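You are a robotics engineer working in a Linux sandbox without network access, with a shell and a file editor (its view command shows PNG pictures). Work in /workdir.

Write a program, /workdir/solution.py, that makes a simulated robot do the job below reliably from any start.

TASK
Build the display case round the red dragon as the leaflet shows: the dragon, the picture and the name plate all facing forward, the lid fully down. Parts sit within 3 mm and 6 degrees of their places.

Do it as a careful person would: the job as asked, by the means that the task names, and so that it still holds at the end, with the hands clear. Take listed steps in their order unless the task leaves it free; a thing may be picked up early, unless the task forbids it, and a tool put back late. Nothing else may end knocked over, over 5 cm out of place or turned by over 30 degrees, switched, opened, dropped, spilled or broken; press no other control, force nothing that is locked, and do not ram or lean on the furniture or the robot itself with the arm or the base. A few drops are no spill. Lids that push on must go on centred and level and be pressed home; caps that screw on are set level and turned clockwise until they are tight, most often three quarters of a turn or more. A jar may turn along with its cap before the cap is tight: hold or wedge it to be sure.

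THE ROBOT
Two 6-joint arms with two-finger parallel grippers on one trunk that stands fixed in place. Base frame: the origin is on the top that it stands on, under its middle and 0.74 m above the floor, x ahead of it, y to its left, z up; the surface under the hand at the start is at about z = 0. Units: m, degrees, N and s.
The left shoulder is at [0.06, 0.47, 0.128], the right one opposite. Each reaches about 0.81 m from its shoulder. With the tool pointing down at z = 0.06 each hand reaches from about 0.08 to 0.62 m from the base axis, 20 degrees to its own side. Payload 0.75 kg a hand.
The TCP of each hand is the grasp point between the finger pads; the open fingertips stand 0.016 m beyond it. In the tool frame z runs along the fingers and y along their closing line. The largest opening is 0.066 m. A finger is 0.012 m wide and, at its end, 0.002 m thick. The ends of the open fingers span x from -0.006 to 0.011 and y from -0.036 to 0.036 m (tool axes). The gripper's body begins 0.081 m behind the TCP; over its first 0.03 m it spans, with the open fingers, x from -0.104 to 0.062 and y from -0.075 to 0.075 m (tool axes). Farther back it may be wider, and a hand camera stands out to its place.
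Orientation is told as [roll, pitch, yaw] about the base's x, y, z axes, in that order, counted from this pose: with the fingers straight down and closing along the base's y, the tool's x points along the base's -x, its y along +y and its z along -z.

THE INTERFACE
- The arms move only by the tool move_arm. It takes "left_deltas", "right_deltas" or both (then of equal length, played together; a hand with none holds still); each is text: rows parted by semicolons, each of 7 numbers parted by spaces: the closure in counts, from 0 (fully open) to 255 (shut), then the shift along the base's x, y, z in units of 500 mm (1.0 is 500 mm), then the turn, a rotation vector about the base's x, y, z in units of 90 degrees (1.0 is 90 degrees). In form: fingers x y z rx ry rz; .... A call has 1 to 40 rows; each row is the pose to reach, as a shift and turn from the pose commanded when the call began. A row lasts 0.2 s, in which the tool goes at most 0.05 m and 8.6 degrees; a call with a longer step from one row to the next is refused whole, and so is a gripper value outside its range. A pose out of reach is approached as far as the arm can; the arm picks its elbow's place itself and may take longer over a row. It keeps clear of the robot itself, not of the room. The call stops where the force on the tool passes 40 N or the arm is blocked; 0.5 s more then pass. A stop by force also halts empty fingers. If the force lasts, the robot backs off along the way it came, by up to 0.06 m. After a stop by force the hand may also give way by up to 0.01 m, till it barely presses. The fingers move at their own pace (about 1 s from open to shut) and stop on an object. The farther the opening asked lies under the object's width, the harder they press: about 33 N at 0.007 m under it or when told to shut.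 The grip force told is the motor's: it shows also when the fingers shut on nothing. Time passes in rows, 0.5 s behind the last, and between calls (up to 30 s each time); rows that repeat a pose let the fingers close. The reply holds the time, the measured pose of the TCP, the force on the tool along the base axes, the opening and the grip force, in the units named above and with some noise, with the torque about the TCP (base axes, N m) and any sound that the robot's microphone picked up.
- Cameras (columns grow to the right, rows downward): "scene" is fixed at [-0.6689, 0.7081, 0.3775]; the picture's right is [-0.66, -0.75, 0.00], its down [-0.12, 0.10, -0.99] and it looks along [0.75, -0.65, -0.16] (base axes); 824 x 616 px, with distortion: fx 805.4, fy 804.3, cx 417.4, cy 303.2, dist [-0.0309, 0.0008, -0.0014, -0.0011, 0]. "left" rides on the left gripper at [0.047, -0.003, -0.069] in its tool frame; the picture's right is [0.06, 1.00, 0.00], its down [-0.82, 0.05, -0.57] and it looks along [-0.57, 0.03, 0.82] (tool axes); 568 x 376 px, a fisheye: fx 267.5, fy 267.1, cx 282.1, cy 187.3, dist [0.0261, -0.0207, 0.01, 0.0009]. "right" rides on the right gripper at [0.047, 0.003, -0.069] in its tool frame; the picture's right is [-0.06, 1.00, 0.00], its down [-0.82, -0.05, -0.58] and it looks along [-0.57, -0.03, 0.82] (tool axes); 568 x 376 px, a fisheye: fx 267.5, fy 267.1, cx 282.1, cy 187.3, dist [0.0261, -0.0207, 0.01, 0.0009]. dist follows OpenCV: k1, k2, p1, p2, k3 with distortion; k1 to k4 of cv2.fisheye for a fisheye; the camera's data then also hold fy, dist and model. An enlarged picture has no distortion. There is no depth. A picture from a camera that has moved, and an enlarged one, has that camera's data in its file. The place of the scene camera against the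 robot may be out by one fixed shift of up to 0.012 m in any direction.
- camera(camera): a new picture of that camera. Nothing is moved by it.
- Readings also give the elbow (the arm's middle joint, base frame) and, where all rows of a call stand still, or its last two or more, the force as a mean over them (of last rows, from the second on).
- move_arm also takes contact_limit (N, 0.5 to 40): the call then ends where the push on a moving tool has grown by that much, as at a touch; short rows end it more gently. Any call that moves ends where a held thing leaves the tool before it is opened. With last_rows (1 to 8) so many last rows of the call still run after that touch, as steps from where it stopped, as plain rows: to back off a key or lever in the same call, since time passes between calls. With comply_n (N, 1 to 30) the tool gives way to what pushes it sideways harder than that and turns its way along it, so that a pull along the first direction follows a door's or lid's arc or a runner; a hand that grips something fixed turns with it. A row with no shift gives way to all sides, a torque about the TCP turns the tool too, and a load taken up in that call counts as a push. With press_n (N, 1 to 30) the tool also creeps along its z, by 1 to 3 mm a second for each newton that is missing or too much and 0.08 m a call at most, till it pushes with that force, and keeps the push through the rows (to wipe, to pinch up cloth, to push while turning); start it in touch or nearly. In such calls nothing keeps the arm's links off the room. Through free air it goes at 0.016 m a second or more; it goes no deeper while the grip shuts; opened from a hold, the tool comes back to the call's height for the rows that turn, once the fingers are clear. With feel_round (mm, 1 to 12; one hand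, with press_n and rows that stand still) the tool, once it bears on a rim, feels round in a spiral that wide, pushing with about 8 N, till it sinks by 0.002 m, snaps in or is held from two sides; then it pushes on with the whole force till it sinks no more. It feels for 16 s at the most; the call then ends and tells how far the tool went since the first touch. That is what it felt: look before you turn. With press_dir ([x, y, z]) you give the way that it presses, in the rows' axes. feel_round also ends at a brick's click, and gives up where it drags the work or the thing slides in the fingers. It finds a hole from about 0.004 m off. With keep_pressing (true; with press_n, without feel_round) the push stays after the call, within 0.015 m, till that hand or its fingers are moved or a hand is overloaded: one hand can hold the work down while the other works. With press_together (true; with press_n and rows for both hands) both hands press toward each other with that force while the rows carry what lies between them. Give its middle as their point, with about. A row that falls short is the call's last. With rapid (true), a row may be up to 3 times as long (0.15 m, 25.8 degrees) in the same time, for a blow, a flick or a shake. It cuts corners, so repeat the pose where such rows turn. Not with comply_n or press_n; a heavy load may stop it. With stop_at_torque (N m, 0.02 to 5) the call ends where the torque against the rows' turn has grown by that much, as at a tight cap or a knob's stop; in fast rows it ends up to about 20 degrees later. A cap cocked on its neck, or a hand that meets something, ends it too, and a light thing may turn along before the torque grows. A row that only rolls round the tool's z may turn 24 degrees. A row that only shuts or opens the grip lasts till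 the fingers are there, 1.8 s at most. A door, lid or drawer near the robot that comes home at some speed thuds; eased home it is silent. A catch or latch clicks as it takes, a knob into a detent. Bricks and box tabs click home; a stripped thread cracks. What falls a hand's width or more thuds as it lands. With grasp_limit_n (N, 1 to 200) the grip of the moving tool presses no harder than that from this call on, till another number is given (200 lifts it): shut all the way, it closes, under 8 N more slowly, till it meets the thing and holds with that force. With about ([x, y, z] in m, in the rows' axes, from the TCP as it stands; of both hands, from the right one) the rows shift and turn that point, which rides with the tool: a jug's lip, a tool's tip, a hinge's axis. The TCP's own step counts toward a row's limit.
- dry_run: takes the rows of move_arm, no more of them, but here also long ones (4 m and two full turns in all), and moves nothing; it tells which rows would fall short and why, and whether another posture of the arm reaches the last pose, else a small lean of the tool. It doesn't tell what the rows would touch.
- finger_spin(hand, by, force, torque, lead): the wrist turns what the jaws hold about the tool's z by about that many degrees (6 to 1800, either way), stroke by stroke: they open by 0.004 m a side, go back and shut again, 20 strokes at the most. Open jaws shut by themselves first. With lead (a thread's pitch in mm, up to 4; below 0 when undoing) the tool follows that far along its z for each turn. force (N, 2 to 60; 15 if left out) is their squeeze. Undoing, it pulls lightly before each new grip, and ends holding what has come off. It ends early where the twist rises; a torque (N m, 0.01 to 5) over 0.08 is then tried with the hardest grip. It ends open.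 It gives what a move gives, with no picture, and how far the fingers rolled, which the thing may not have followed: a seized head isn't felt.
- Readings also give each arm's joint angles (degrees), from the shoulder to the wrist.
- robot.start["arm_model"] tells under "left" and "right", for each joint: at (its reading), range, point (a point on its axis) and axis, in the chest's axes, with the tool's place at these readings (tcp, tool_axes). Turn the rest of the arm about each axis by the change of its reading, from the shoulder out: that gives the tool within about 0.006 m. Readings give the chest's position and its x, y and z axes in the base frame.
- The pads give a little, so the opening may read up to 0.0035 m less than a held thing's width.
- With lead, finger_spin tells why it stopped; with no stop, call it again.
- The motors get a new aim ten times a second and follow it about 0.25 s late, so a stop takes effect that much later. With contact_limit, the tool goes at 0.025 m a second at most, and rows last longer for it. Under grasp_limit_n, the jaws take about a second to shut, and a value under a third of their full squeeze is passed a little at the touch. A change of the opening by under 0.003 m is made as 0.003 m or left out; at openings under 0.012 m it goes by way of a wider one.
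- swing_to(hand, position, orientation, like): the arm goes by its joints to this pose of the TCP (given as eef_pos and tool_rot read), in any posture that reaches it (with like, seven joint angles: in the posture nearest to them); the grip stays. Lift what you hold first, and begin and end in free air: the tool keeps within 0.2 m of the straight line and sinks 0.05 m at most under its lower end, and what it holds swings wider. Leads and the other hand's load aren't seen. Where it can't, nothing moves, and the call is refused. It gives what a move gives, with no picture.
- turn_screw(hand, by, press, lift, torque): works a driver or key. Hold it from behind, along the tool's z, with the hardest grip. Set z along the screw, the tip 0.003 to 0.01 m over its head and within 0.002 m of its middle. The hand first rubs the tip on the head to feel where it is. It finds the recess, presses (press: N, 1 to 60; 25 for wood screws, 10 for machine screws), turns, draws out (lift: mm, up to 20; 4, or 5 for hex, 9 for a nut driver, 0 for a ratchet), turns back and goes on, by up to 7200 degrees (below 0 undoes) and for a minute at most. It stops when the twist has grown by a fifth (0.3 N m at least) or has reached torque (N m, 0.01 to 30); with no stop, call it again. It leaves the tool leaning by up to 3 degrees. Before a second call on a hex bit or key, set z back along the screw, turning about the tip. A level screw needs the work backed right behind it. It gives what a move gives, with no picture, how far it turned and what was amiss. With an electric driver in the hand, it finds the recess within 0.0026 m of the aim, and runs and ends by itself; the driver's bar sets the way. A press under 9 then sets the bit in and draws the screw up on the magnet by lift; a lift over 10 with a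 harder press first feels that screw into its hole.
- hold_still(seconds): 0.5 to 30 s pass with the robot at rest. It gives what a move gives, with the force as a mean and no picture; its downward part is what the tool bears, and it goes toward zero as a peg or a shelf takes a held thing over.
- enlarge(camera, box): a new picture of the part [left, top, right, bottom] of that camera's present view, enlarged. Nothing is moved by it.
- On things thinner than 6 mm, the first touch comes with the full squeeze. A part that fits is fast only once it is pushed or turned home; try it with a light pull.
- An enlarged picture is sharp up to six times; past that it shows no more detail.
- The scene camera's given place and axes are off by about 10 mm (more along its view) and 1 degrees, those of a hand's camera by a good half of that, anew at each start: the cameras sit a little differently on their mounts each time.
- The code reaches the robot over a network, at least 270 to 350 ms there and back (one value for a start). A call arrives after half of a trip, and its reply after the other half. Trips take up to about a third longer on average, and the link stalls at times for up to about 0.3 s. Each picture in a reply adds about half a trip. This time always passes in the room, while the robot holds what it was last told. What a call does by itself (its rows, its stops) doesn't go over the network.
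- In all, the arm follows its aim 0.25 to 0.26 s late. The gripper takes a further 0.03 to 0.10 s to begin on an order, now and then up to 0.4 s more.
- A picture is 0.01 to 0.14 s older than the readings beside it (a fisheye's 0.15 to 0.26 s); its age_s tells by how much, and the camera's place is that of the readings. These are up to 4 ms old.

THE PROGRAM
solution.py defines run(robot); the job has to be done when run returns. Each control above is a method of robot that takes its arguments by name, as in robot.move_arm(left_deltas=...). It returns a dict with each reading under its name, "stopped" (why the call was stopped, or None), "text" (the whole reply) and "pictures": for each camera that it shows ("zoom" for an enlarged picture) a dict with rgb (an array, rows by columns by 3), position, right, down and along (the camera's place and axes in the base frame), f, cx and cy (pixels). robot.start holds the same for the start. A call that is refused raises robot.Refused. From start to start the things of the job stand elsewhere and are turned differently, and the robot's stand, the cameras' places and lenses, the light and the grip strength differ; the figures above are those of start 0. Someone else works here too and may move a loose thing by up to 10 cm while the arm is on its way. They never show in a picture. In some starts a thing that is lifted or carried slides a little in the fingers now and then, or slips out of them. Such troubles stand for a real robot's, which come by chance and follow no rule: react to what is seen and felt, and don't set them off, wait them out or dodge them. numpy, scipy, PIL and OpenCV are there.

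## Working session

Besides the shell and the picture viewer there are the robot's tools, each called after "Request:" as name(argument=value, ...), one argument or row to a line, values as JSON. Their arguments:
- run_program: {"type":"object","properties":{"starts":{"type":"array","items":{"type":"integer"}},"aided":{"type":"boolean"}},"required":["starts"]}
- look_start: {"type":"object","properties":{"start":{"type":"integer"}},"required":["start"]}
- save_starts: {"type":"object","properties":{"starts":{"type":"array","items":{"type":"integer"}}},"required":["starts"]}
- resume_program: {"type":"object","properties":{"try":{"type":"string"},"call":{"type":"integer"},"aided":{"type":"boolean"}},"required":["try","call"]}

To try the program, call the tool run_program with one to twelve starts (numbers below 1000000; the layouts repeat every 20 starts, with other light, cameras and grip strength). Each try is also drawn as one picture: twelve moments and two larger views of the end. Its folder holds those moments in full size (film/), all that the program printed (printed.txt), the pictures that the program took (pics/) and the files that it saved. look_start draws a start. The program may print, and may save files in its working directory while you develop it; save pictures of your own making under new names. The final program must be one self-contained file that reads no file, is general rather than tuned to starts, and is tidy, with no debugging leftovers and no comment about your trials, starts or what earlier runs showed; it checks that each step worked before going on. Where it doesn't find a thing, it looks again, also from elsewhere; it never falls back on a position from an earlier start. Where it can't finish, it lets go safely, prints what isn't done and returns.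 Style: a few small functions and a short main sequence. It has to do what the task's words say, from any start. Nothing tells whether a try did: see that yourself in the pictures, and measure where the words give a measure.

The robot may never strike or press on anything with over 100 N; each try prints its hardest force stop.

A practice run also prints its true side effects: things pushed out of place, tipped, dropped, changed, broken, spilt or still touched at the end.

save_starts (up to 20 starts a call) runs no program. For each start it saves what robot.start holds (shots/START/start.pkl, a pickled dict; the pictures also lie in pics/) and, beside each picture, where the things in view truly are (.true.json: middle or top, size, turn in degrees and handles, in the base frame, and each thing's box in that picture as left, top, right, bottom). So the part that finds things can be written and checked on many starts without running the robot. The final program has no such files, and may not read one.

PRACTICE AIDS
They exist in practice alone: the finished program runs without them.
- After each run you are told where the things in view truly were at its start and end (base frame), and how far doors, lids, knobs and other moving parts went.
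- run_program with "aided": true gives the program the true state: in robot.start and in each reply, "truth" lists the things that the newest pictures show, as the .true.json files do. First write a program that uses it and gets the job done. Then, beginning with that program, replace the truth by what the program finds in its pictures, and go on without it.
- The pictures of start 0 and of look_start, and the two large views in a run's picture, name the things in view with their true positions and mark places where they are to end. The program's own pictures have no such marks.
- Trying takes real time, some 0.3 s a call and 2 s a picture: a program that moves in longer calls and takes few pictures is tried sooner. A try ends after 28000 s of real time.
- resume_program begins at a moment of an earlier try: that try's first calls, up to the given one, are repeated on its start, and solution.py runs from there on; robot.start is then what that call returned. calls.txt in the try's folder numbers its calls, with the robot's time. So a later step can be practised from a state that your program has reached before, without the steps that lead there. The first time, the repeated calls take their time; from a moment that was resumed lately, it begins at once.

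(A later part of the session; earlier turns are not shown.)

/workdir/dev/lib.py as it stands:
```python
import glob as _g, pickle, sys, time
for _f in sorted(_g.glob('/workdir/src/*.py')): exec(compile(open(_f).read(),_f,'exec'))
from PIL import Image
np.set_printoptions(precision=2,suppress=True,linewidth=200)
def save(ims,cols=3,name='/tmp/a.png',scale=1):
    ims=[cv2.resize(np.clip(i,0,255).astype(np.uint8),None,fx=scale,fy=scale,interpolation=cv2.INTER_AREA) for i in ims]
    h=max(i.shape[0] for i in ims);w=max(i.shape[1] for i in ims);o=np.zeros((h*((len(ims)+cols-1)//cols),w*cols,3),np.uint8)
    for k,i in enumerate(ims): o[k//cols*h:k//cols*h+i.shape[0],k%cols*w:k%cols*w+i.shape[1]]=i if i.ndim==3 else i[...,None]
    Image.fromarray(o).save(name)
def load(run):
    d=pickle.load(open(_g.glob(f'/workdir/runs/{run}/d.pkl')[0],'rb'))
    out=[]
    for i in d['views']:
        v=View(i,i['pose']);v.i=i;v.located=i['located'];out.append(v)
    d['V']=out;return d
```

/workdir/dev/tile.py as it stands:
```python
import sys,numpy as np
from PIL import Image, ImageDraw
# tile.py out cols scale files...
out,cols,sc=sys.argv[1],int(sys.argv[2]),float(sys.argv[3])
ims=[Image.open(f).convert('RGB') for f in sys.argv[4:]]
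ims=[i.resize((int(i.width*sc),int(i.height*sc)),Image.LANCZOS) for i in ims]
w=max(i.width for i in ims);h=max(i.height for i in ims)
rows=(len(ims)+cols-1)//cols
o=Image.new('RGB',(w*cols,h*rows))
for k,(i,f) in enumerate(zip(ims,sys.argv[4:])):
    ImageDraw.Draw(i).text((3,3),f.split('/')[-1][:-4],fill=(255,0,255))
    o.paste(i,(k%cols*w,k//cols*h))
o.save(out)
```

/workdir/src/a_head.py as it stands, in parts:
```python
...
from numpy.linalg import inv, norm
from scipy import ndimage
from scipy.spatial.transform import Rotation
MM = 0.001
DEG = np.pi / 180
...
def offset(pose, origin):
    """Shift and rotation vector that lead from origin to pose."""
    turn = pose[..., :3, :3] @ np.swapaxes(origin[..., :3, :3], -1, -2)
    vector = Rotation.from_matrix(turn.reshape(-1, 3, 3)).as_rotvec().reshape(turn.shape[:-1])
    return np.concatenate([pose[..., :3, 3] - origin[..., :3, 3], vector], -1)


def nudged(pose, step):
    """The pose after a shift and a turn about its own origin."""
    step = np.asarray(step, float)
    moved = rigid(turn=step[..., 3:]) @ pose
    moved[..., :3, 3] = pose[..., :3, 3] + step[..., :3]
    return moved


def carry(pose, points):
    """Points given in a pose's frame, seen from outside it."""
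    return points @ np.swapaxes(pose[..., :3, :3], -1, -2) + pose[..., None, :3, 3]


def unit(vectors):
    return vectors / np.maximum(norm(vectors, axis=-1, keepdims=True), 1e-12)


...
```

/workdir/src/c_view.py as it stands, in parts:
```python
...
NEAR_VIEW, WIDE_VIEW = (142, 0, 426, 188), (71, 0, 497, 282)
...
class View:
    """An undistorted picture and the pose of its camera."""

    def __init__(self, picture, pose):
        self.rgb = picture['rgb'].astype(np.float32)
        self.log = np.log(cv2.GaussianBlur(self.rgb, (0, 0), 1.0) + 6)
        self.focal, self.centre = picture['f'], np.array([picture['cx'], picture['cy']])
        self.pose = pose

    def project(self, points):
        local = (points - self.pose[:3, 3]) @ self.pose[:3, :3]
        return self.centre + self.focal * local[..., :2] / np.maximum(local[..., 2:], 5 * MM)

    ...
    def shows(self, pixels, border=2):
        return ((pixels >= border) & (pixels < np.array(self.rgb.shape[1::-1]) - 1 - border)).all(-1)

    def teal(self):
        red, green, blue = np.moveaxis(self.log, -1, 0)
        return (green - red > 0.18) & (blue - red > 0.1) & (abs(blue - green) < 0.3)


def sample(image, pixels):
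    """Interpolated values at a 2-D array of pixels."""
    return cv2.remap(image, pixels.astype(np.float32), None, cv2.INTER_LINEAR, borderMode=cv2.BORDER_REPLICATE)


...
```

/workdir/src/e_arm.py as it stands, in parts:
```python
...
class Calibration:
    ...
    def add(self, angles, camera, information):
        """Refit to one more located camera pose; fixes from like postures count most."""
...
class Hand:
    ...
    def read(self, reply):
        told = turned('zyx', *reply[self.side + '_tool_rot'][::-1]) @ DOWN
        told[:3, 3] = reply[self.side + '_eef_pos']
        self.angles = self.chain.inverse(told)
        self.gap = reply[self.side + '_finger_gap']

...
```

View /tmp/a.png

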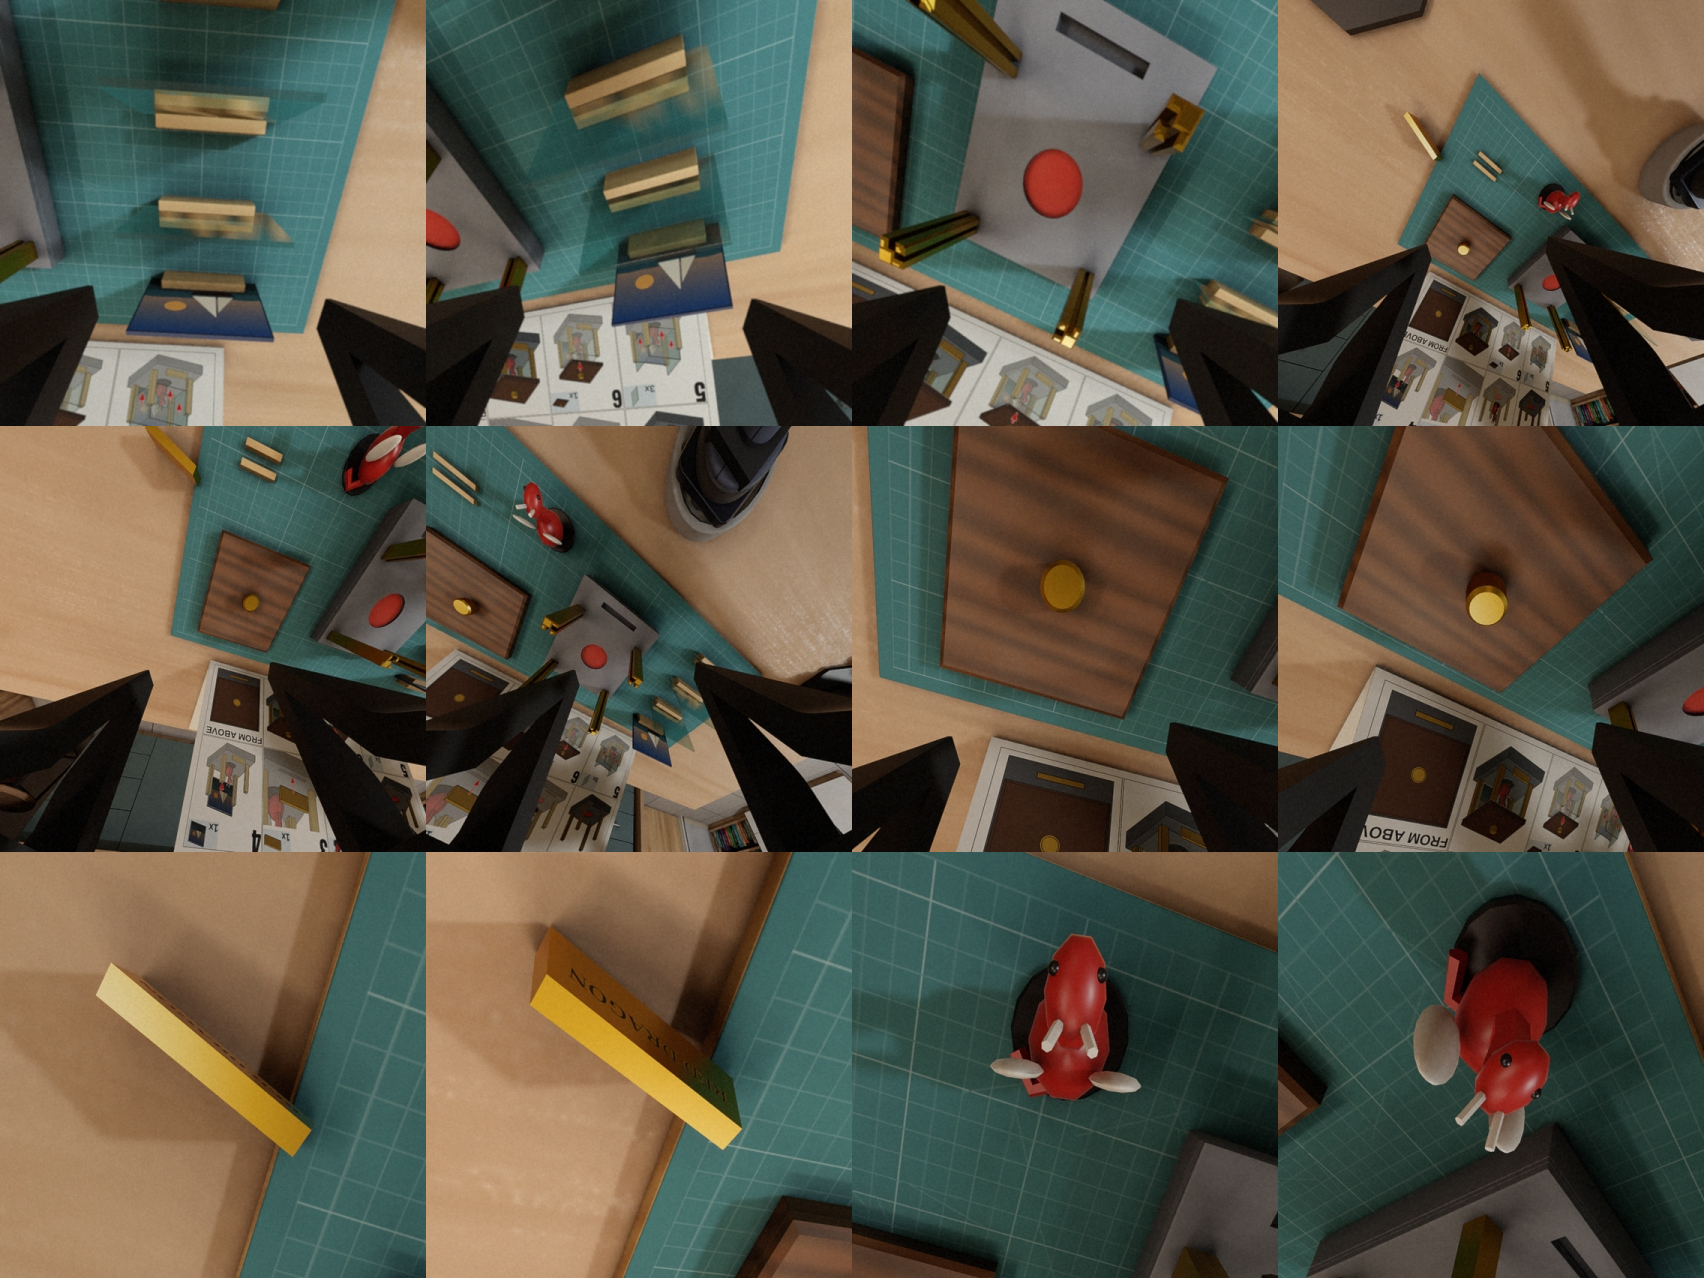

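View /workdir/start0/pics/000_scene.png

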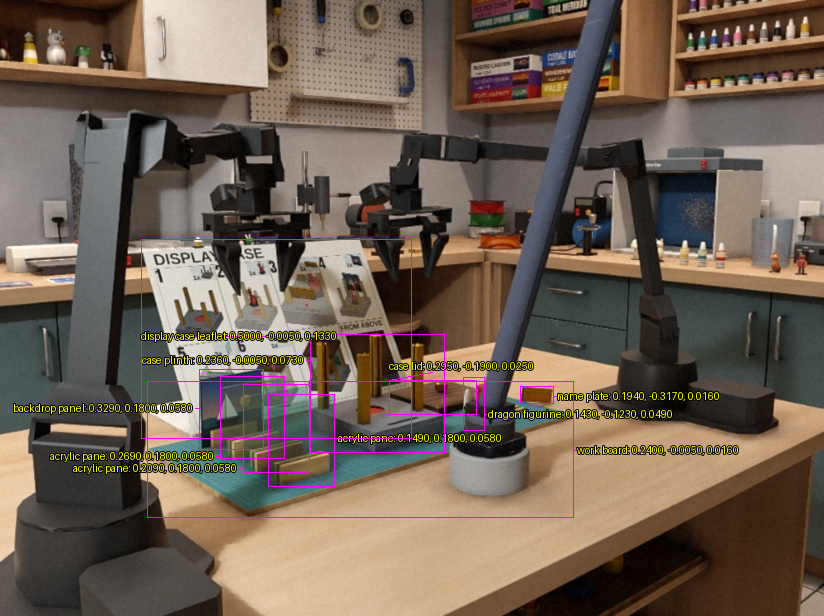

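```bash
cd /workdir && cat > /tmp/t.py <<'E'
exec(open('/workdir/dev/lib.py').read())
d=pickle.load(open('runs/008_start0/d.pkl','rb'))
print(d.keys() if isinstance(d,dict) else type(d))
P=d['pics']
print([ (p['f'] if isinstance(p,dict) and 'f' in p else type(p)) for p in P])
print(P[-1].keys() if isinstance(P[-1],dict) else P[-1])
g=lambda r:255*(r/255.)**.5
ims=[g(p['rgb']) for p in P[-4:]]
e=load('010_start0')['V']
save(ims+[g(e[0].rgb),g(e[5].rgb)],3)
E
rm -f /tmp/a.png; python3 /tmp/t.py
```

```text
dict_keys(['start', 'pics', 'B'])
[<class 'dict'>, <class 'dict'>, <class 'dict'>, <class 'dict'>, <class 'dict'>, <class 'dict'>, <class 'dict'>, <class 'dict'>, <class 'dict'>, <class 'dict'>, <class 'dict'>, <class 'dict'>, <class 'dict'>, <class 'dict'>, <class 'dict'>, <class 'dict'>, <class 'dict'>, <class 'dict'>, <class 'dict'>, <class 'dict'>, <class 'dict'>]
dict_keys(['stopped', 'text', '0.83 times; it has an f, cx and cy of its own', 'truth', 'pictures', 'side', 'box', 'gap'])Traceback (most recent call last):
  File "/tmp/t.py", line 8, in <module>
    ims=[g(p['rgb']) for p in P[-4:]]
           ~^^^^^^^
KeyError: 'rgb'
```

View /tmp/a.png

```text
The path /tmp/a.png does not exist. Please provide a valid path.
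```

```bash
cd /workdir && cat > /tmp/t.py <<'E'
exec(open('/workdir/dev/lib.py').read())
d=pickle.load(open('runs/008_start0/d.pkl','rb'))
P=d['pics']
g=lambda r:255*(r/255.)**.5
ims=[g(p['pictures']['zoom']['rgb']) for p in P[-4:]]
print([(p['box'],p['gap']) for p in P[-4:]])
e=load('010_start0')['V']
save(ims+[g(e[0].rgb),g(e[5].rgb)],3)
E
rm -f /tmp/a.png; python3 /tmp/t.py
```

```text
[((71, 0, 497, 282), 0.0499), ((71, 0, 497, 282), 0.035), ((71, 0, 497, 282), 0.019), ((71, 0, 497, 282), 0.0)]
```

View /tmp/a.png

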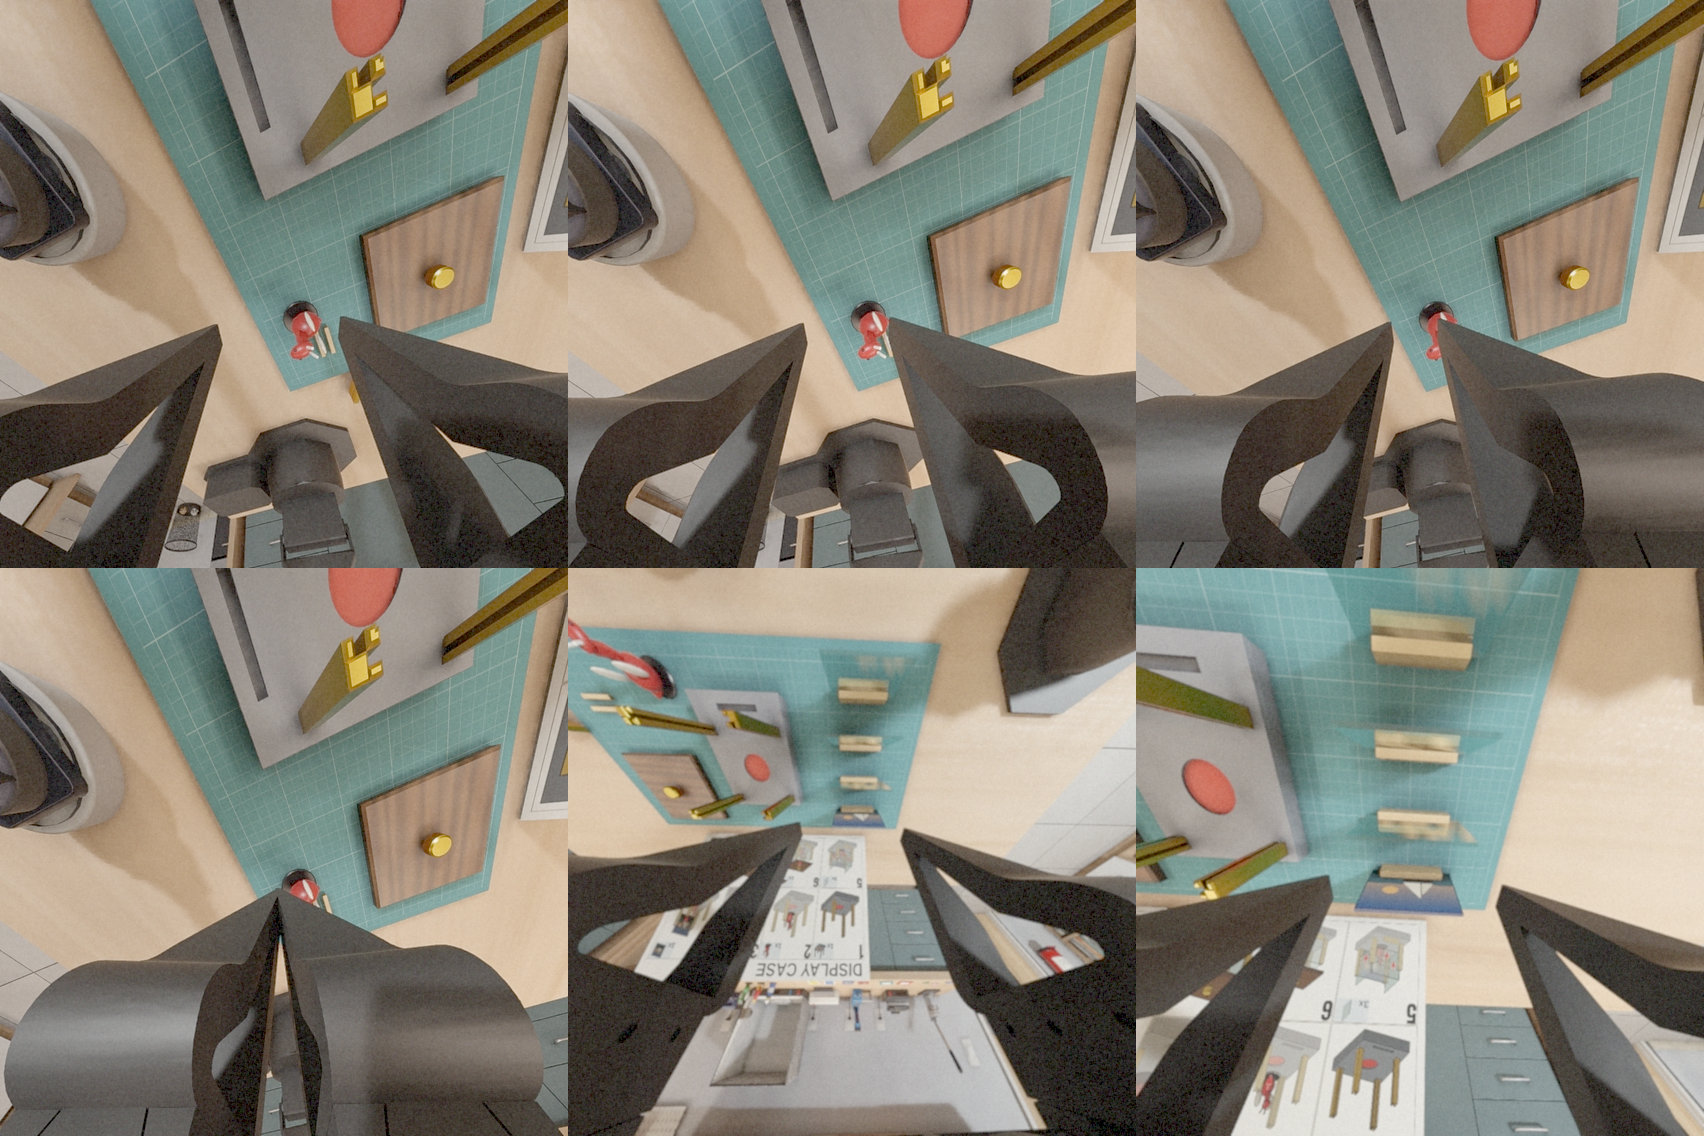

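```bash
cd /workdir && cat > /tmp/t.py <<'E'
exec(open('/workdir/dev/lib.py').read())
for s in sorted(_g.glob('shots/*/start.pkl'),key=lambda s:int(s.split('/')[1])):
    d=pickle.load(open(s,'rb'));p=d['pictures']['scene']
    print(s.split('/')[1],np.round(p['position'],3).tolist(),np.round(p['along'],2),round(p['f']),end=' | ')
print({k:v for k,v in p.items() if k!='rgb'})
E
python3 /tmp/t.py; ls runs/003_start6/pics/*zoom.png; rm -f /tmp/a.png; python3 dev/tile.py /tmp/a.png 3 0.7 $(ls runs/003_start6/pics/*zoom.png | head -6)
```

```text
0 [-0.669, 0.708, 0.378] [ 0.75 -0.65 -0.16] 805 | 1 [-0.579, 1.678, 1.166] [ 0.42 -0.77 -0.49] 805 | 2 [-0.432, 0.649, 0.902] [ 0.48 -0.63 -0.61] 805 | 3 [-0.129, 0.557, 1.125] [ 0.33 -0.49 -0.81] 805 | 4 [-0.405, 0.642, 1.414] [ 0.42 -0.46 -0.78] 805 | 5 [-0.008, 0.357, 0.835] [ 0.27 -0.46 -0.84] 685 | 6 [-0.267, -0.52, 0.611] [ 0.52  0.65 -0.55] 805 | 7 [-0.164, -0.537, 0.823] [ 0.43  0.49 -0.76] 805 | 8 [-0.077, -0.619, 1.145] [ 0.3   0.55 -0.78] 805 | 9 [-0.197, 0.516, 0.658] [ 0.4  -0.68 -0.61] 792 | 10 [-0.579, -1.016, 1.006] [ 0.54  0.66 -0.52] 805 | 11 [-0.141, -0.42, 0.82] [ 0.36  0.45 -0.81] 681 | 12 [-0.909, 1.292, 1.396] [ 0.53 -0.61 -0.59] 805 | 13 [-0.209, 0.579, 0.594] [ 0.43 -0.74 -0.52] 805 | 14 [-0.204, 0.51, 0.592] [ 0.53 -0.66 -0.54] 805 | 15 [-0.38, -1.018, 1.407] [ 0.39  0.59 -0.7 ] 805 | 16 [-0.2, -0.613, 1.088] [ 0.35  0.53 -0.77] 805 | 17 [-0.436, -0.52, 0.982] [ 0.53  0.52 -0.67] 805 | 18 [-0.061, 0.437, 0.83] [ 0.29 -0.51 -0.81] 805 | 19 [0.054, 0.233, 0.901] [ 0.15 -0.26 -0.95] 700 | {'position': array([0.05, 0.23, 0.9 ]), 'right': array([-0.86, -0.5 ,  0.  ]), 'down': array([-0.48,  0.82, -0.3 ]), 'along': array([ 0.15, -0.26, -0.95]), 'f': 699.5, 'cx': 417.4, 'cy': 303.2, 'fy': 698.6, 'dist': array([-0.03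,  0.  , -0.  , -0.  ,  0.  ]), 'model': 'radial', 'age_s': 0.041}
runs/003_start6/pics/004_zoom.png
runs/003_start6/pics/005_zoom.png
runs/003_start6/pics/006_zoom.png
runs/003_start6/pics/007_zoom.png
runs/003_start6/pics/008_zoom.png
runs/003_start6/pics/009_zoom.png
runs/003_start6/pics/010_zoom.png
```

View /tmp/a.png

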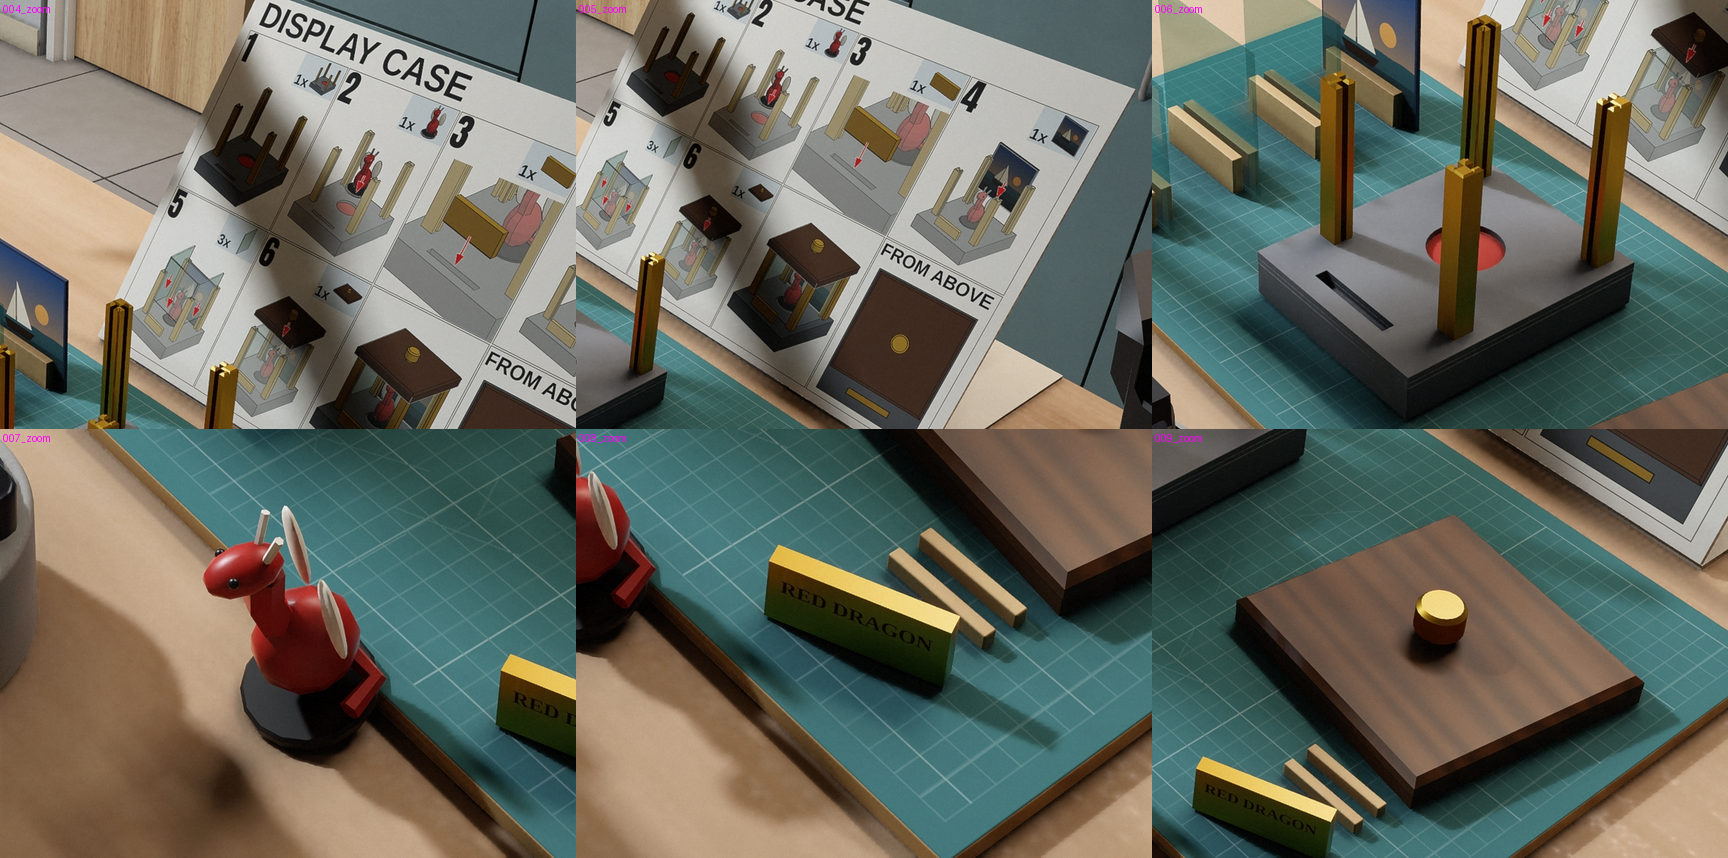

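```bash
cd /workdir && sed -i 's/^from scipy import ndimage$/from scipy import ndimage\nfrom scipy.spatial import ConvexHull/' src/a_head.py && cat > /tmp/t.py <<'E'
exec(open('/workdir/dev/lib.py').read())
d=pickle.load(open('runs/008_start0/d.pkl','rb'))
P=d['pics']
p=P[-1]['pictures']['zoom'];print(p['f'],p['cx'],p['cy'],P[-1]['side'])
e=load('010_start0')
for s in ('left','right'):
    print(e['cal'][s]['eye']*[1,1,1,1000], e['cal'][s]['errors'][18:]/np.repeat([MM,DEG],3))
g=lambda r:255*(r/255.)**.5
ims=[]
for r in ('010_start6','010_start3','011_start14'):
    V=load(r)['V']
    for k in (1,3): ims.append(cv2.resize(g(V[k].rgb)[330:],None,fx=1.5,fy=1.5,interpolation=cv2.INTER_CUBIC))
save(ims,2)
E
rm -f /tmp/a.png; python3 /tmp/t.py
```

```text
221.0 279.5 357.1 right
[[   0.06   -0.82   -0.57   47.27]
 [   1.      0.05    0.03   -3.16]
 [   0.     -0.57    0.82  -68.19]
 [   0.      0.      0.   1000.  ]] [-4.61  1.16  2.01 -0.28  0.17  0.04]
[[  -0.06   -0.82   -0.57   46.94]
 [   1.     -0.05   -0.03    2.6 ]
 [   0.     -0.58    0.82  -69.12]
 [   0.      0.      0.   1000.  ]] [-0.98  0.94  1.89  0.17  1.19  0.05]
```

View /tmp/a.png

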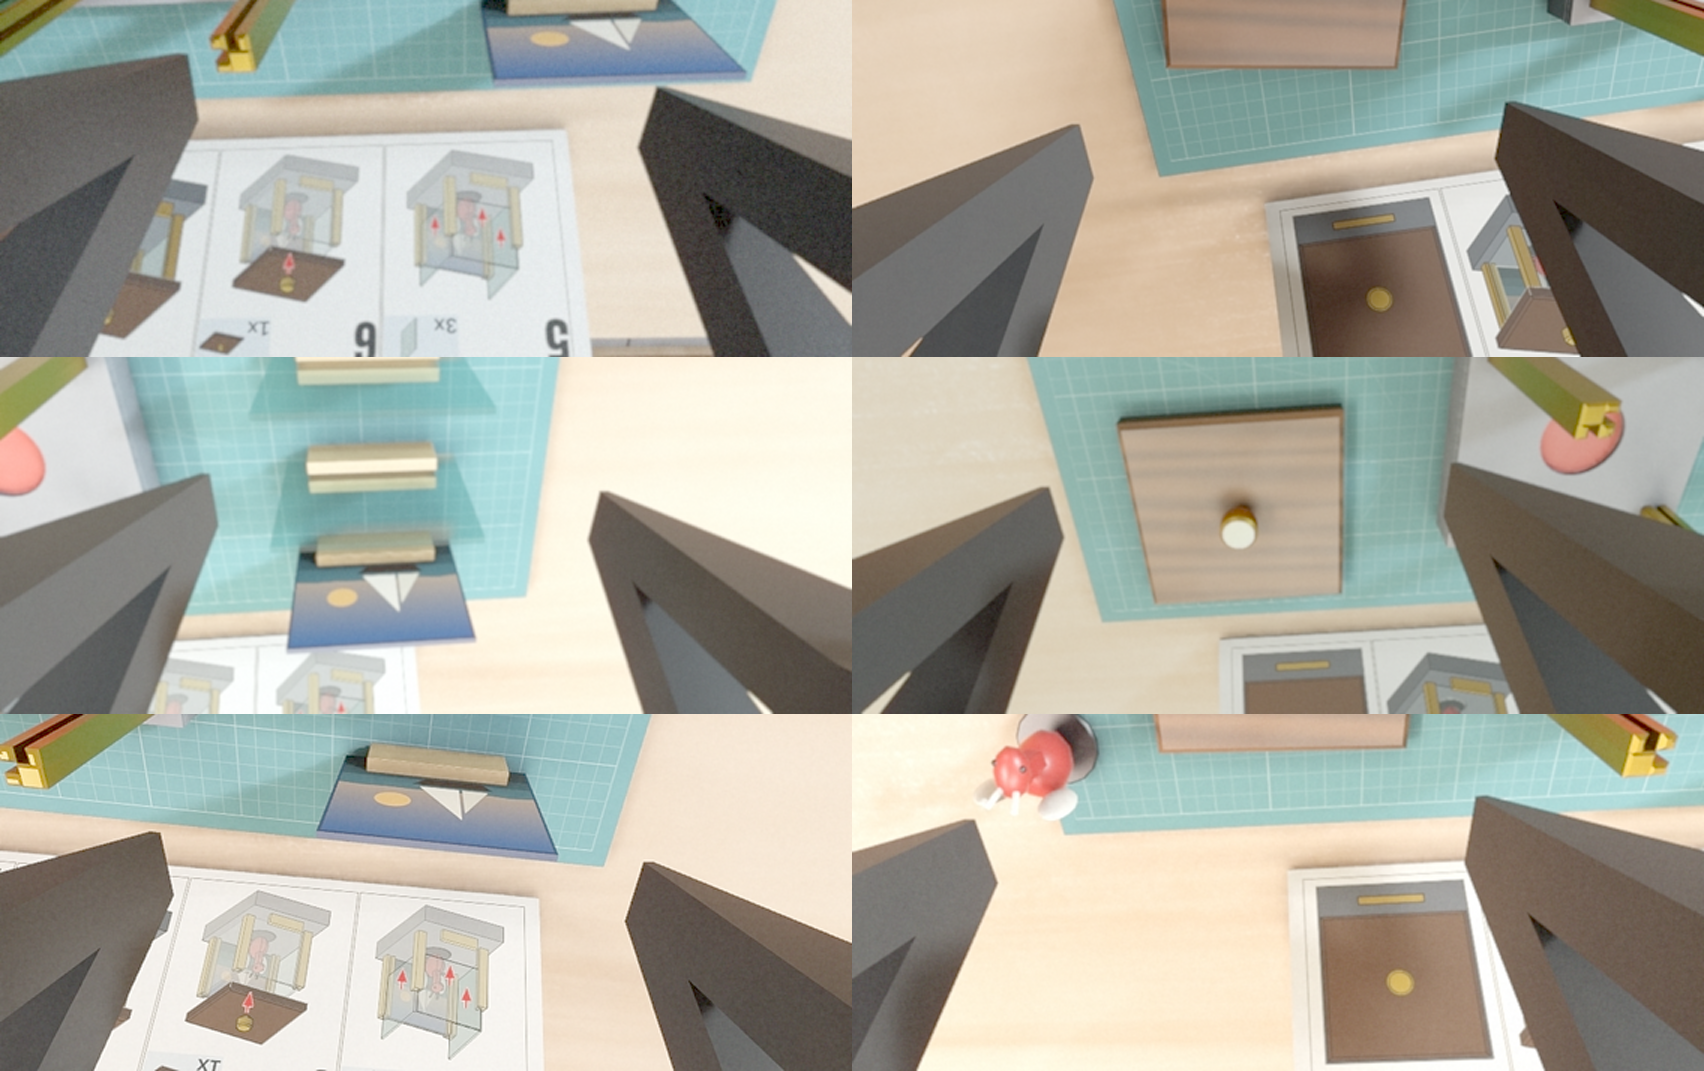

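```bash
cd /workdir && cat > dev/fingers_prep.py <<'E'
exec(open('/workdir/dev/lib.py').read())
out=[]
for f in sorted(_g.glob('/workdir/runs/0[01][019]_start*/d.pkl')):
    d=load(f.split('/')[-2])
    for s in ('left','right'):
        vs=[]
        for box in (NEAR_VIEW,WIDE_VIEW):
            V=[v for v in d['V'] if v.i['side']==s and tuple(v.i['box'])==box]
            vs.append(dict(rgb=np.mean([v.rgb for v in V[:6]],0).astype(np.uint8),f=V[0].focal,cx=V[0].centre[0],cy=V[0].centre[1],gap=V[0].i['gap']))
        out.append(dict(run=f.split('/')[-2],side=s,views=vs,cal=d['cal'][s],start=d['start']))
pickle.dump(out,open('/tmp/fing.pkl','wb'));print(len(out))
E
python3 dev/fingers_prep.py
cat > dev/fingers_ba.py <<'E'
exec(open('/workdir/dev/lib.py').read())
from scipy.optimize import least_squares
C=pickle.load(open('/tmp/fing.pkl','rb'))
P=pickle.load(open('/workdir/runs/008_start0/d.pkl','rb'))['pics']
c=[c for c in C if c['run']=='010_start0' and c['side']=='right'][0]
for p in P[-4:-1]: c['views'].append(dict(p['pictures']['zoom'],gap=p['gap']))
# shape: outer top(x,y) at z=-10 ; tip outer y; tip near x; tip far x; tip z; inner top (x,y) at z=-30, tip inner y, far z
sh=np.array([14,14,2,6,-6,16,-20,2,0.,16])
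def segs(sh,gap):
    P0=[sh[0],sh[1],-10];P1=[sh[3],sh[2],sh[5]];P2=[sh[3],sh[8],sh[5]];P3=[sh[4],sh[8],sh[9]];P4=[sh[6],sh[7],-30]
    pts=[];tan=[]
    for sg in (1,-1):
        for a,b,n in ((P0,P1,30),(P2,P3,14),(P3,P4,40)):
            a=(np.array(a)*MM+[0,gap/2,0])*[1,sg,1];b=(np.array(b)*MM+[0,gap/2,0])*[1,sg,1]
            t=np.linspace(.12,.9,n)[:,None];pts.append(a+t*(b-a));tan.append(np.tile(unit(b-a)*sg,(n,1)))
    return np.vstack(pts),np.vstack(tan)
def geo(v,sh,eye):
    v.pose=eye;p,t=segs(sh,v.gap);px=v.project(p);n=unit(v.project(p+1e-4*t)-px)@np.array([[0,1],[-1,0.]]);return px,n
def find(v,sh,eye,reach):
    px,n=geo(v,sh,eye);st=np.arange(-reach,reach+.1,.5)
    pr=sample(v.g,px[:,None]+st[:,None]*n[:,None]);g=np.gradient(pr,axis=1)
    sc=g/(pr+15) if reach>5 else g
    k=np.clip(sc.argmax(1),1,len(st)-2);i=np.arange(len(k))
    w=np.maximum(g,0)**2*(abs(st-st[k][:,None])<2.6);o=(w*st).sum(1)/(w.sum(1)+1e-9)
    return px+o[:,None]*n,v.shows(px,6)&(g[i,k]>1.5)
for c in C:
    c['V']=[]
    for i in c['views']:
        v=View(i,None);v.gap=i['gap'];v.g=cv2.GaussianBlur(v.rgb.mean(-1),(0,0),.8);v.rgb=v.rgb.astype(np.uint8);del v.log;c['V'].append(v)
    c['x']=np.zeros(7)
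def res(c,sh,x):
    eye=nudged(c['cal']['eye'],x[:6]*np.repeat([MM,DEG],3));r=[]
    for v in c['V']:
        px,n=geo(v,sh,eye);r.append((((v.e-px)*n).sum(1)-x[6])*v.ok*v.w)
    return np.r_[np.concatenate(r),x/[4,4,4,.5,.5,.5,.5]*.5]
def refit(c,sh,reach):
    eye=nudged(c['cal']['eye'],c['x'][:6]*np.repeat([MM,DEG],3))
    for v in c['V']: v.e,v.ok=find(v,sh,eye,reach*(v.focal/398 if reach>6 else 1));v.w=1
    c['x']=least_squares(lambda x:res(c,sh,x)*np.r_[np.ones(168*len(c['V'])),np.ones(7)*max(1,reach/2)],c['x'],loss='soft_l1',f_scale=reach/10,max_nfev=8).x
def ba(sh):
    for it in range(3):
        H=np.zeros((len(sh),)*2);g=np.zeros(len(sh));keep=[]
        for c in C:
            r=res(c,sh,c['x']);w=1/np.sqrt(1+(r/max(.4,2*np.median(abs(r))))**2);w[-7:]=1
            A=np.array([res(c,sh,c['x']+e)-r for e in np.eye(7)*1e-3]).T/1e-3*w[:,None]
            Bm=np.array([res(c,sh+e,c['x'])-r for e in np.eye(len(sh))*1e-3]).T/1e-3*w[:,None]
            Pi=np.linalg.pinv(A);Bp=Bm-A@Pi@Bm;H+=Bp.T@Bp;g+=Bp.T@(r*w);keep.append((Pi,Bm,r*w))
        d=-np.linalg.solve(H+np.eye(len(sh))*.01+np.diag(np.arange(len(sh))==2)*1e4,g);sh=sh+d
        for c,(Pi,Bm,r) in zip(C,keep): c['x']=c['x']-Pi@(r+Bm@d)
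    print(sh,np.median([np.median(abs(res(c,sh,c['x']))) for c in C]));return sh
for reach in (60,30,15,8,4,4):
    for c in C: refit(c,sh,reach)
    if reach<60: sh=ba(sh)
X=np.array([c['x'] for c in C]);E=np.array([c['cal']['errors'][18:]/np.repeat([MM,DEG],3) for c in C])
for c,x,e in list(zip(C,X,E))[:14]: print(c['run'],c['side'][0],x,e,round(np.percentile(abs(res(c,sh,x)),80),2))
print(X.mean(0),X.std(0),(X[:,:6]-E).mean(0),(X[:,:6]-E).std(0))
pickle.dump((sh,X),open('/tmp/fing_fit.pkl','wb'))
E
time python3 dev/fingers_ba.py
```

```text
40
[ 13.59  12.74   2.     8.04  -1.74  16.53 -17.91   4.46  -0.1   14.18] 0.07660664745743723
[ 13.59  12.78   2.     8.4   -1.49  15.48 -17.9    4.44  -0.11  15.54] 0.07470727675686803
[ 13.56  12.83   2.     8.4   -1.48  15.45 -17.91   4.45  -0.11  15.55] 0.0767213625497737
[ 13.57  12.83   2.     8.4   -1.48  15.45 -17.92   4.45  -0.11  15.56] 0.07548537847996666
[ 13.57  12.83   2.     8.4   -1.48  15.45 -17.92   4.45  -0.11  15.55] 0.07599572774605379
009_start11 l [-0.24 -0.52  3.28 -0.41 -0.31 -0.35 -0.19] [-1.22  0.38  1.34 -0.18 -0.06 -0.11] 0.16
009_start11 r [ 2.01 -2.74  1.21  1.01  0.14 -0.14 -0.24] [ 2.48 -2.49  2.02  0.75  0.12  0.17] 0.15
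009_start5 l [ 2.45  1.27 -8.11 -0.03  0.28 -0.26 -0.18] [ 1.61  2.29 -5.89  0.15  0.13 -0.03] 0.16
009_start5 r [-1.15 -5.1   0.11  0.33 -0.04  0.12 -0.13] [-1.44 -4.94  0.59  0.06  0.07  0.05] 0.14
010_start0 l [-4.94 -0.44  4.67 -0.72  0.17 -0.15 -0.31] [-4.61  1.16  2.01 -0.28  0.17  0.04] 0.19
010_start0 r [-1.27  1.45  1.52  0.31  1.34  0.64 -0.15] [-0.98  0.94  1.89  0.17  1.19  0.05] 0.18
010_start1 l [ 4.25 -2.09 -0.48 -0.16  0.04 -0.09 -0.47] [ 2.24 -2.39  0.01  0.11 -0.14  0.05] 0.18
010_start1 r [ 6.19  0.44 -6.71  0.54  0.06 -0.17 -0.04] [ 6.25  0.02 -5.97  0.23 -0.1  -0.03] 0.13
010_start2 l [-6.22 -1.84  4.34 -0.24 -0.29  0.16 -0.16] [-4.71  0.06  1.2  -0.02 -0.13  0.1 ] 0.18
010_start2 r [-1.21  1.06  0.44 -0.13  0.05  0.66 -0.14] [-1.01  0.51  0.65 -0.33  0.11  0.03] 0.14
010_start3 l [ 6.7   0.47 -7.48 -0.9   0.16  0.28 -0.34] [ 5.82  0.74 -4.87 -0.64  0.17  0.06] 0.17
010_start3 r [ 4.1   2.61 -4.71 -0.48  0.19  0.04 -0.26] [ 4.42  2.19 -4.22 -0.79  0.01 -0.03] 0.21
010_start4 l [-4.18  4.24  5.33 -1.21 -0.19  0.32 -0.27] [-3.61  4.15  3.63 -0.94 -0.15 -0.07] 0.17
010_start4 r [ 4.88  4.72  3.15  0.53 -0.01  0.07 -0.14] [ 5.3   4.49  3.61  0.28 -0.18 -0.11] 0.14
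[ 0.    0.26  0.    0.05 -0.    0.03 -0.18] [3.92 2.75 5.63 0.48 0.32 0.48 0.13] [-0.11 -0.12 -0.03  0.02  0.05  0.02] [0.96 1.36 2.27 0.28 0.11 0.48]
real	0m8.162s
user	0m12.146s
sys	0m0.108s
```

```bash
cd /workdir && cat > src/d_fit.py <<'E'
# ---------------------------------------------------------------- fitting shapes to pictures

class Shape:
    """Convex solids, each a colour and its corners (mm), with marks along their edges."""

    def __init__(self, solids, spacing):
        self.colours = [colour for colour, _ in solids]
        self.hulls = [ConvexHull(np.array(corners) * MM) for _, corners in solids]
        marks, owners = [], []
        for index, hull in enumerate(self.hulls):
            for (face, k), other in np.ndenumerate(hull.neighbors):
                normals = hull.equations[[face, other], :3]
                if other > face and normals[0] @ normals[1] < 0.9995:
                    start, end = hull.points[np.delete(hull.simplices[face], k)]
                    count = int(norm(end - start) / (spacing * MM)) + 1
                    marks += [(start + (end - start) * (i + 0.5) / count, end - start, *normals) for i in range(count)]
                    owners += [index] * count
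        self.marks, self.owners = np.swapaxes(marks, 0, 1), np.array(owners)

    def hides(self, eye, points):
        """Which points lie behind the shape as seen from the eye, all in the shape's frame."""
        hidden = np.zeros(len(points), bool)
        for hull in self.hulls:
            at_eye, at_points = (spot @ hull.equations[:, :3].T + hull.equations[:, 3] + 1e-5 for spot in (eye, points))
            cross = at_eye / (at_eye - at_points + 1e-12)
            enters = at_eye > at_points
            hidden |= np.where(enters, cross, 0).max(1) < np.where(enters, 1, cross).min(1)
        return hidden

    def edges(self, view, pose, creases, hiders):
        """The visible marks: their places, the directions across their edges (outward), their solids."""
        points, tangents, *normals = self.marks
        eye = view.pose[None, :3, 3]
        local_eye = carry(inv(pose), eye)[0]
        sight = unit(points - local_eye)
        facing = -(normals * sight).sum(-1)
        seen = facing[0] * facing[1] < 0
        if creases:
            seen |= (facing.min(0) > 0.1) & ((normals[0] * normals[1]).sum(-1) < 0.75)
        seen = np.flatnonzero(seen & view.shows(view.project(carry(pose, points)), 4))
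        for shape, place in [(self, pose), *hiders]:
            seen = seen[~shape.hides(carry(inv(place), eye)[0], carry(inv(place) @ pose, points[seen]))]
        across = unit(np.cross(sight[seen], tangents[seen]))
        across *= np.sign(((normals[0] + normals[1])[seen] * across).sum(-1, keepdims=True))
        return carry(pose, points[seen]), across @ pose[:3, :3].T, self.owners[seen]


def edge_candidates(view, shape, pose, reach, hiders):
    """For each visible mark: how a small move shifts it, and the offsets and strengths of nearby edges.

    A wide search looks for where the solid's colour ends, a close one for any change of colour.
    """
    close = reach < 1.3 * MM
    points, across, owners = shape.edges(view, pose, close, hiders + view.hiders)
    if not len(points):
        return np.zeros((0, 6)), np.zeros((0, 3)), np.zeros((0, 3))
    pixels = view.project(points)
    along = unit(view.project(points + 1e-4 * np.cross(across, points - view.pose[:3, 3])) - pixels)
    normal = (view.project(points + 1e-5 * across) - pixels) / 1e-5
    normal -= along * (along * normal).sum(1, keepdims=True)
    density = norm(normal, axis=1, keepdims=True)
    steps = np.arange(-int(reach * np.median(density)) - 4, int(reach * np.median(density)) + 5)
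    lines = pixels[:, None] + steps[:, None] * unit(normal)[:, None]
    if close:
        profile = sum(sample(view.rgb, lines + side * along[:, None]) for side in (-3, -1.5, 0, 1.5, 3)) / 5
        slope = norm(ndimage.gaussian_filter1d(profile, 0.9, 1, 1, mode='nearest'), axis=-1)
        slope /= 0.1 * profile.mean((1, 2))[:, None] + 2
    else:
        profiles = {colour: sample(view.likeness(colour), lines) for colour in set(shape.colours)}
        profile = np.array([profiles[shape.colours[owner]][k] for k, owner in enumerate(owners)])
        slope = -ndimage.gaussian_filter1d(profile, 2, 1, 1, mode='nearest') / 0.08
    before, middle, after = slope[:, :-2], slope[:, 1:-1], slope[:, 2:]
    strength = np.maximum(middle, 0) ** 2 * (middle > before) * (middle >= after)
    place = steps[1:-1] + np.clip((after - before) / np.maximum(4 * middle - 2 * before - 2 * after, 1e-6), -1, 1)
    best = np.argsort(-strength, axis=1)[:, :3]
    place, strength = (np.take_along_axis(values, best, 1) for values in (place, strength))
    return np.hstack([across, np.cross(points - pose[:3, 3], across)]), place / density, strength / (1 + strength)


def fit(shape, guess, views, reaches, doubt, hiders=()):
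    """The pose near the guess at which the shape's edges match the views, and the share that do.

    Reaches (mm) are the search widths, round by round; doubt is the guess's covariance.
    """
    pose, stiffness, match = guess, inv(doubt), 0
    for reach in np.array(reaches) * MM:
        found = [edge_candidates(view, shape, pose, reach, list(hiders)) for view in views]
        slopes, places, strengths = (np.vstack(values) for values in zip(*found))
        step, away = np.zeros(6), offset(pose, guess)
        for width in reach * np.array([0.6, 0.45, 0.35, 0.25, 0.2, 0.2]):
            weights = strengths * np.exp(-0.5 * ((places - (slopes @ step)[:, None]) / width) ** 2)
            weights /= weights.sum(1, keepdims=True) + 0.2
            pull = stiffness * (3 * width) ** 2
            step = np.linalg.solve(slopes.T * weights.sum(1) @ slopes + pull,
                                   slopes.T @ (weights * places).sum(1) - pull @ away)
        pose, match = nudged(pose, step), 1.2 * weights.sum() / (len(weights) + 5)
    return pose, match


def spread(shift, turn, frame=np.eye(4)):
    """A pose's covariance from its doubts (mm, degrees) along a frame's axes."""
    scales = np.r_[np.broadcast_to(shift, 3) * MM, np.broadcast_to(turn, 3) * DEG]
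    root = np.kron(np.eye(2), frame[:3, :3]) * scales
    return root @ root.T


def fingers(gap, bulge=False):
    """The two fingertips in the tool's frame; with their bulges they cover all that the fingers hide."""
    tip = [(x, y, 15.5) for x in (8.4, -1.5) for y in (-0.1, 2)]
    solids = [tip + [(x, y, -30) for x in (17.6, -17.9) for y in (4.45, 21.3)]]
    if bulge:
        solids = [np.vstack([np.add(solids[0], corner) for corner in itertools.product((-0.7, 0.7), repeat=3)]),
                  [(x, y, -12) for x in (15, -12) for y in (2, 16)]
                  + [(x, y, z) for x in (22, -28) for y, z in ((4, -35), (38, -28), (44, -45), (5, -70), (44, -70))]]
    return Shape([('dark', np.add(corners, (0, gap / MM / 2, 0)) * (1, side, 1))
                  for corners in solids for side in (1, -1)], 1)


E
python3 - <<'E'
import re
p='/workdir/src/c_view.py';s=open(p).read()
s=s.replace('''    def __init__(self, picture, pose):
        self.rgb''','''    def __init__(self, picture, pose, hiders=()):
        self.hiders, self.likenesses = list(hiders), {}
        self.rgb''')
s=s.replace('''    def teal(self):''','''    def likeness(self, colour):
        """How much each pixel looks like a colour, from 0 to 1."""
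        if colour not in self.likenesses:
            margins = COLOURS[colour](*np.moveaxis(self.log, -1, 0))
            self.likenesses[colour] = np.clip(0.5 + np.min(margins, axis=0), 0, 1).astype(np.float32)
        return self.likenesses[colour]

    def teal(self):''')
s=s.replace('''(71, 0, 497, 282)
''','''(71, 0, 497, 282)
COLOURS = {
    'dark': lambda r, g, b: [(4.2 - np.maximum(r, g)) / 2],
}
''')
open(p,'w').write(s)
E
cat > /tmp/t.py <<'E'
exec(open('/workdir/dev/lib.py').read())
C=pickle.load(open('/tmp/fing.pkl','rb'));sh,X=pickle.load(open('/tmp/fing_fit.pkl','rb'));U=np.repeat([MM,DEG],3)
D=[]
for c,x in zip(C,X):
    if c['side']=='left': d=load(c['run'])
    V=[v for v in d['V'] if v.i['side']==c['side']]
    eye0=c['cal']['eye'];ref=nudged(eye0,x[:6]*U)
    for k in (2,4,6):
        vs=V[k:k+2]
        if len(vs)<2: continue
        for v in vs: v.pose=np.eye(4)
        t0=time.time()
        tool,m=fit(fingers(vs[0].i['gap']),inv(eye0),vs,(16,8,4,2,1.4),spread(5,.6))
        e=offset(ref@tool,np.eye(4))/U;D.append(np.r_[e,m])
D=np.array(D);print(time.time()-t0,D.mean(0),D.std(0),abs(D).max(0),D[:,6].min(),sep='\n')
E
python3 /tmp/t.py
```

```text
0.015154600143432617
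[ 0.14  0.03 -0.9   0.06 -0.05  0.06  0.63]
[0.18 0.2  0.6  0.22 0.13 0.18 0.05]
[1.62 1.79 4.15 0.77 0.38 0.85 0.71]
0.45976168146385743
```

```bash
cd /workdir && sed -i 's/(16,8,4,2,1.4)/(16,8,4,2,1.2,.8,.5)/' /tmp/t.py && python3 /tmp/t.py
```

```text
0.02246570587158203
[ 0.01  0.02 -0.12  0.03  0.09  0.03  0.6 ]
[0.23 0.25 0.66 0.21 0.08 0.15 0.05]
[2.45 2.61 6.79 0.49 0.34 1.11 0.68]
0.3807175019132028
```

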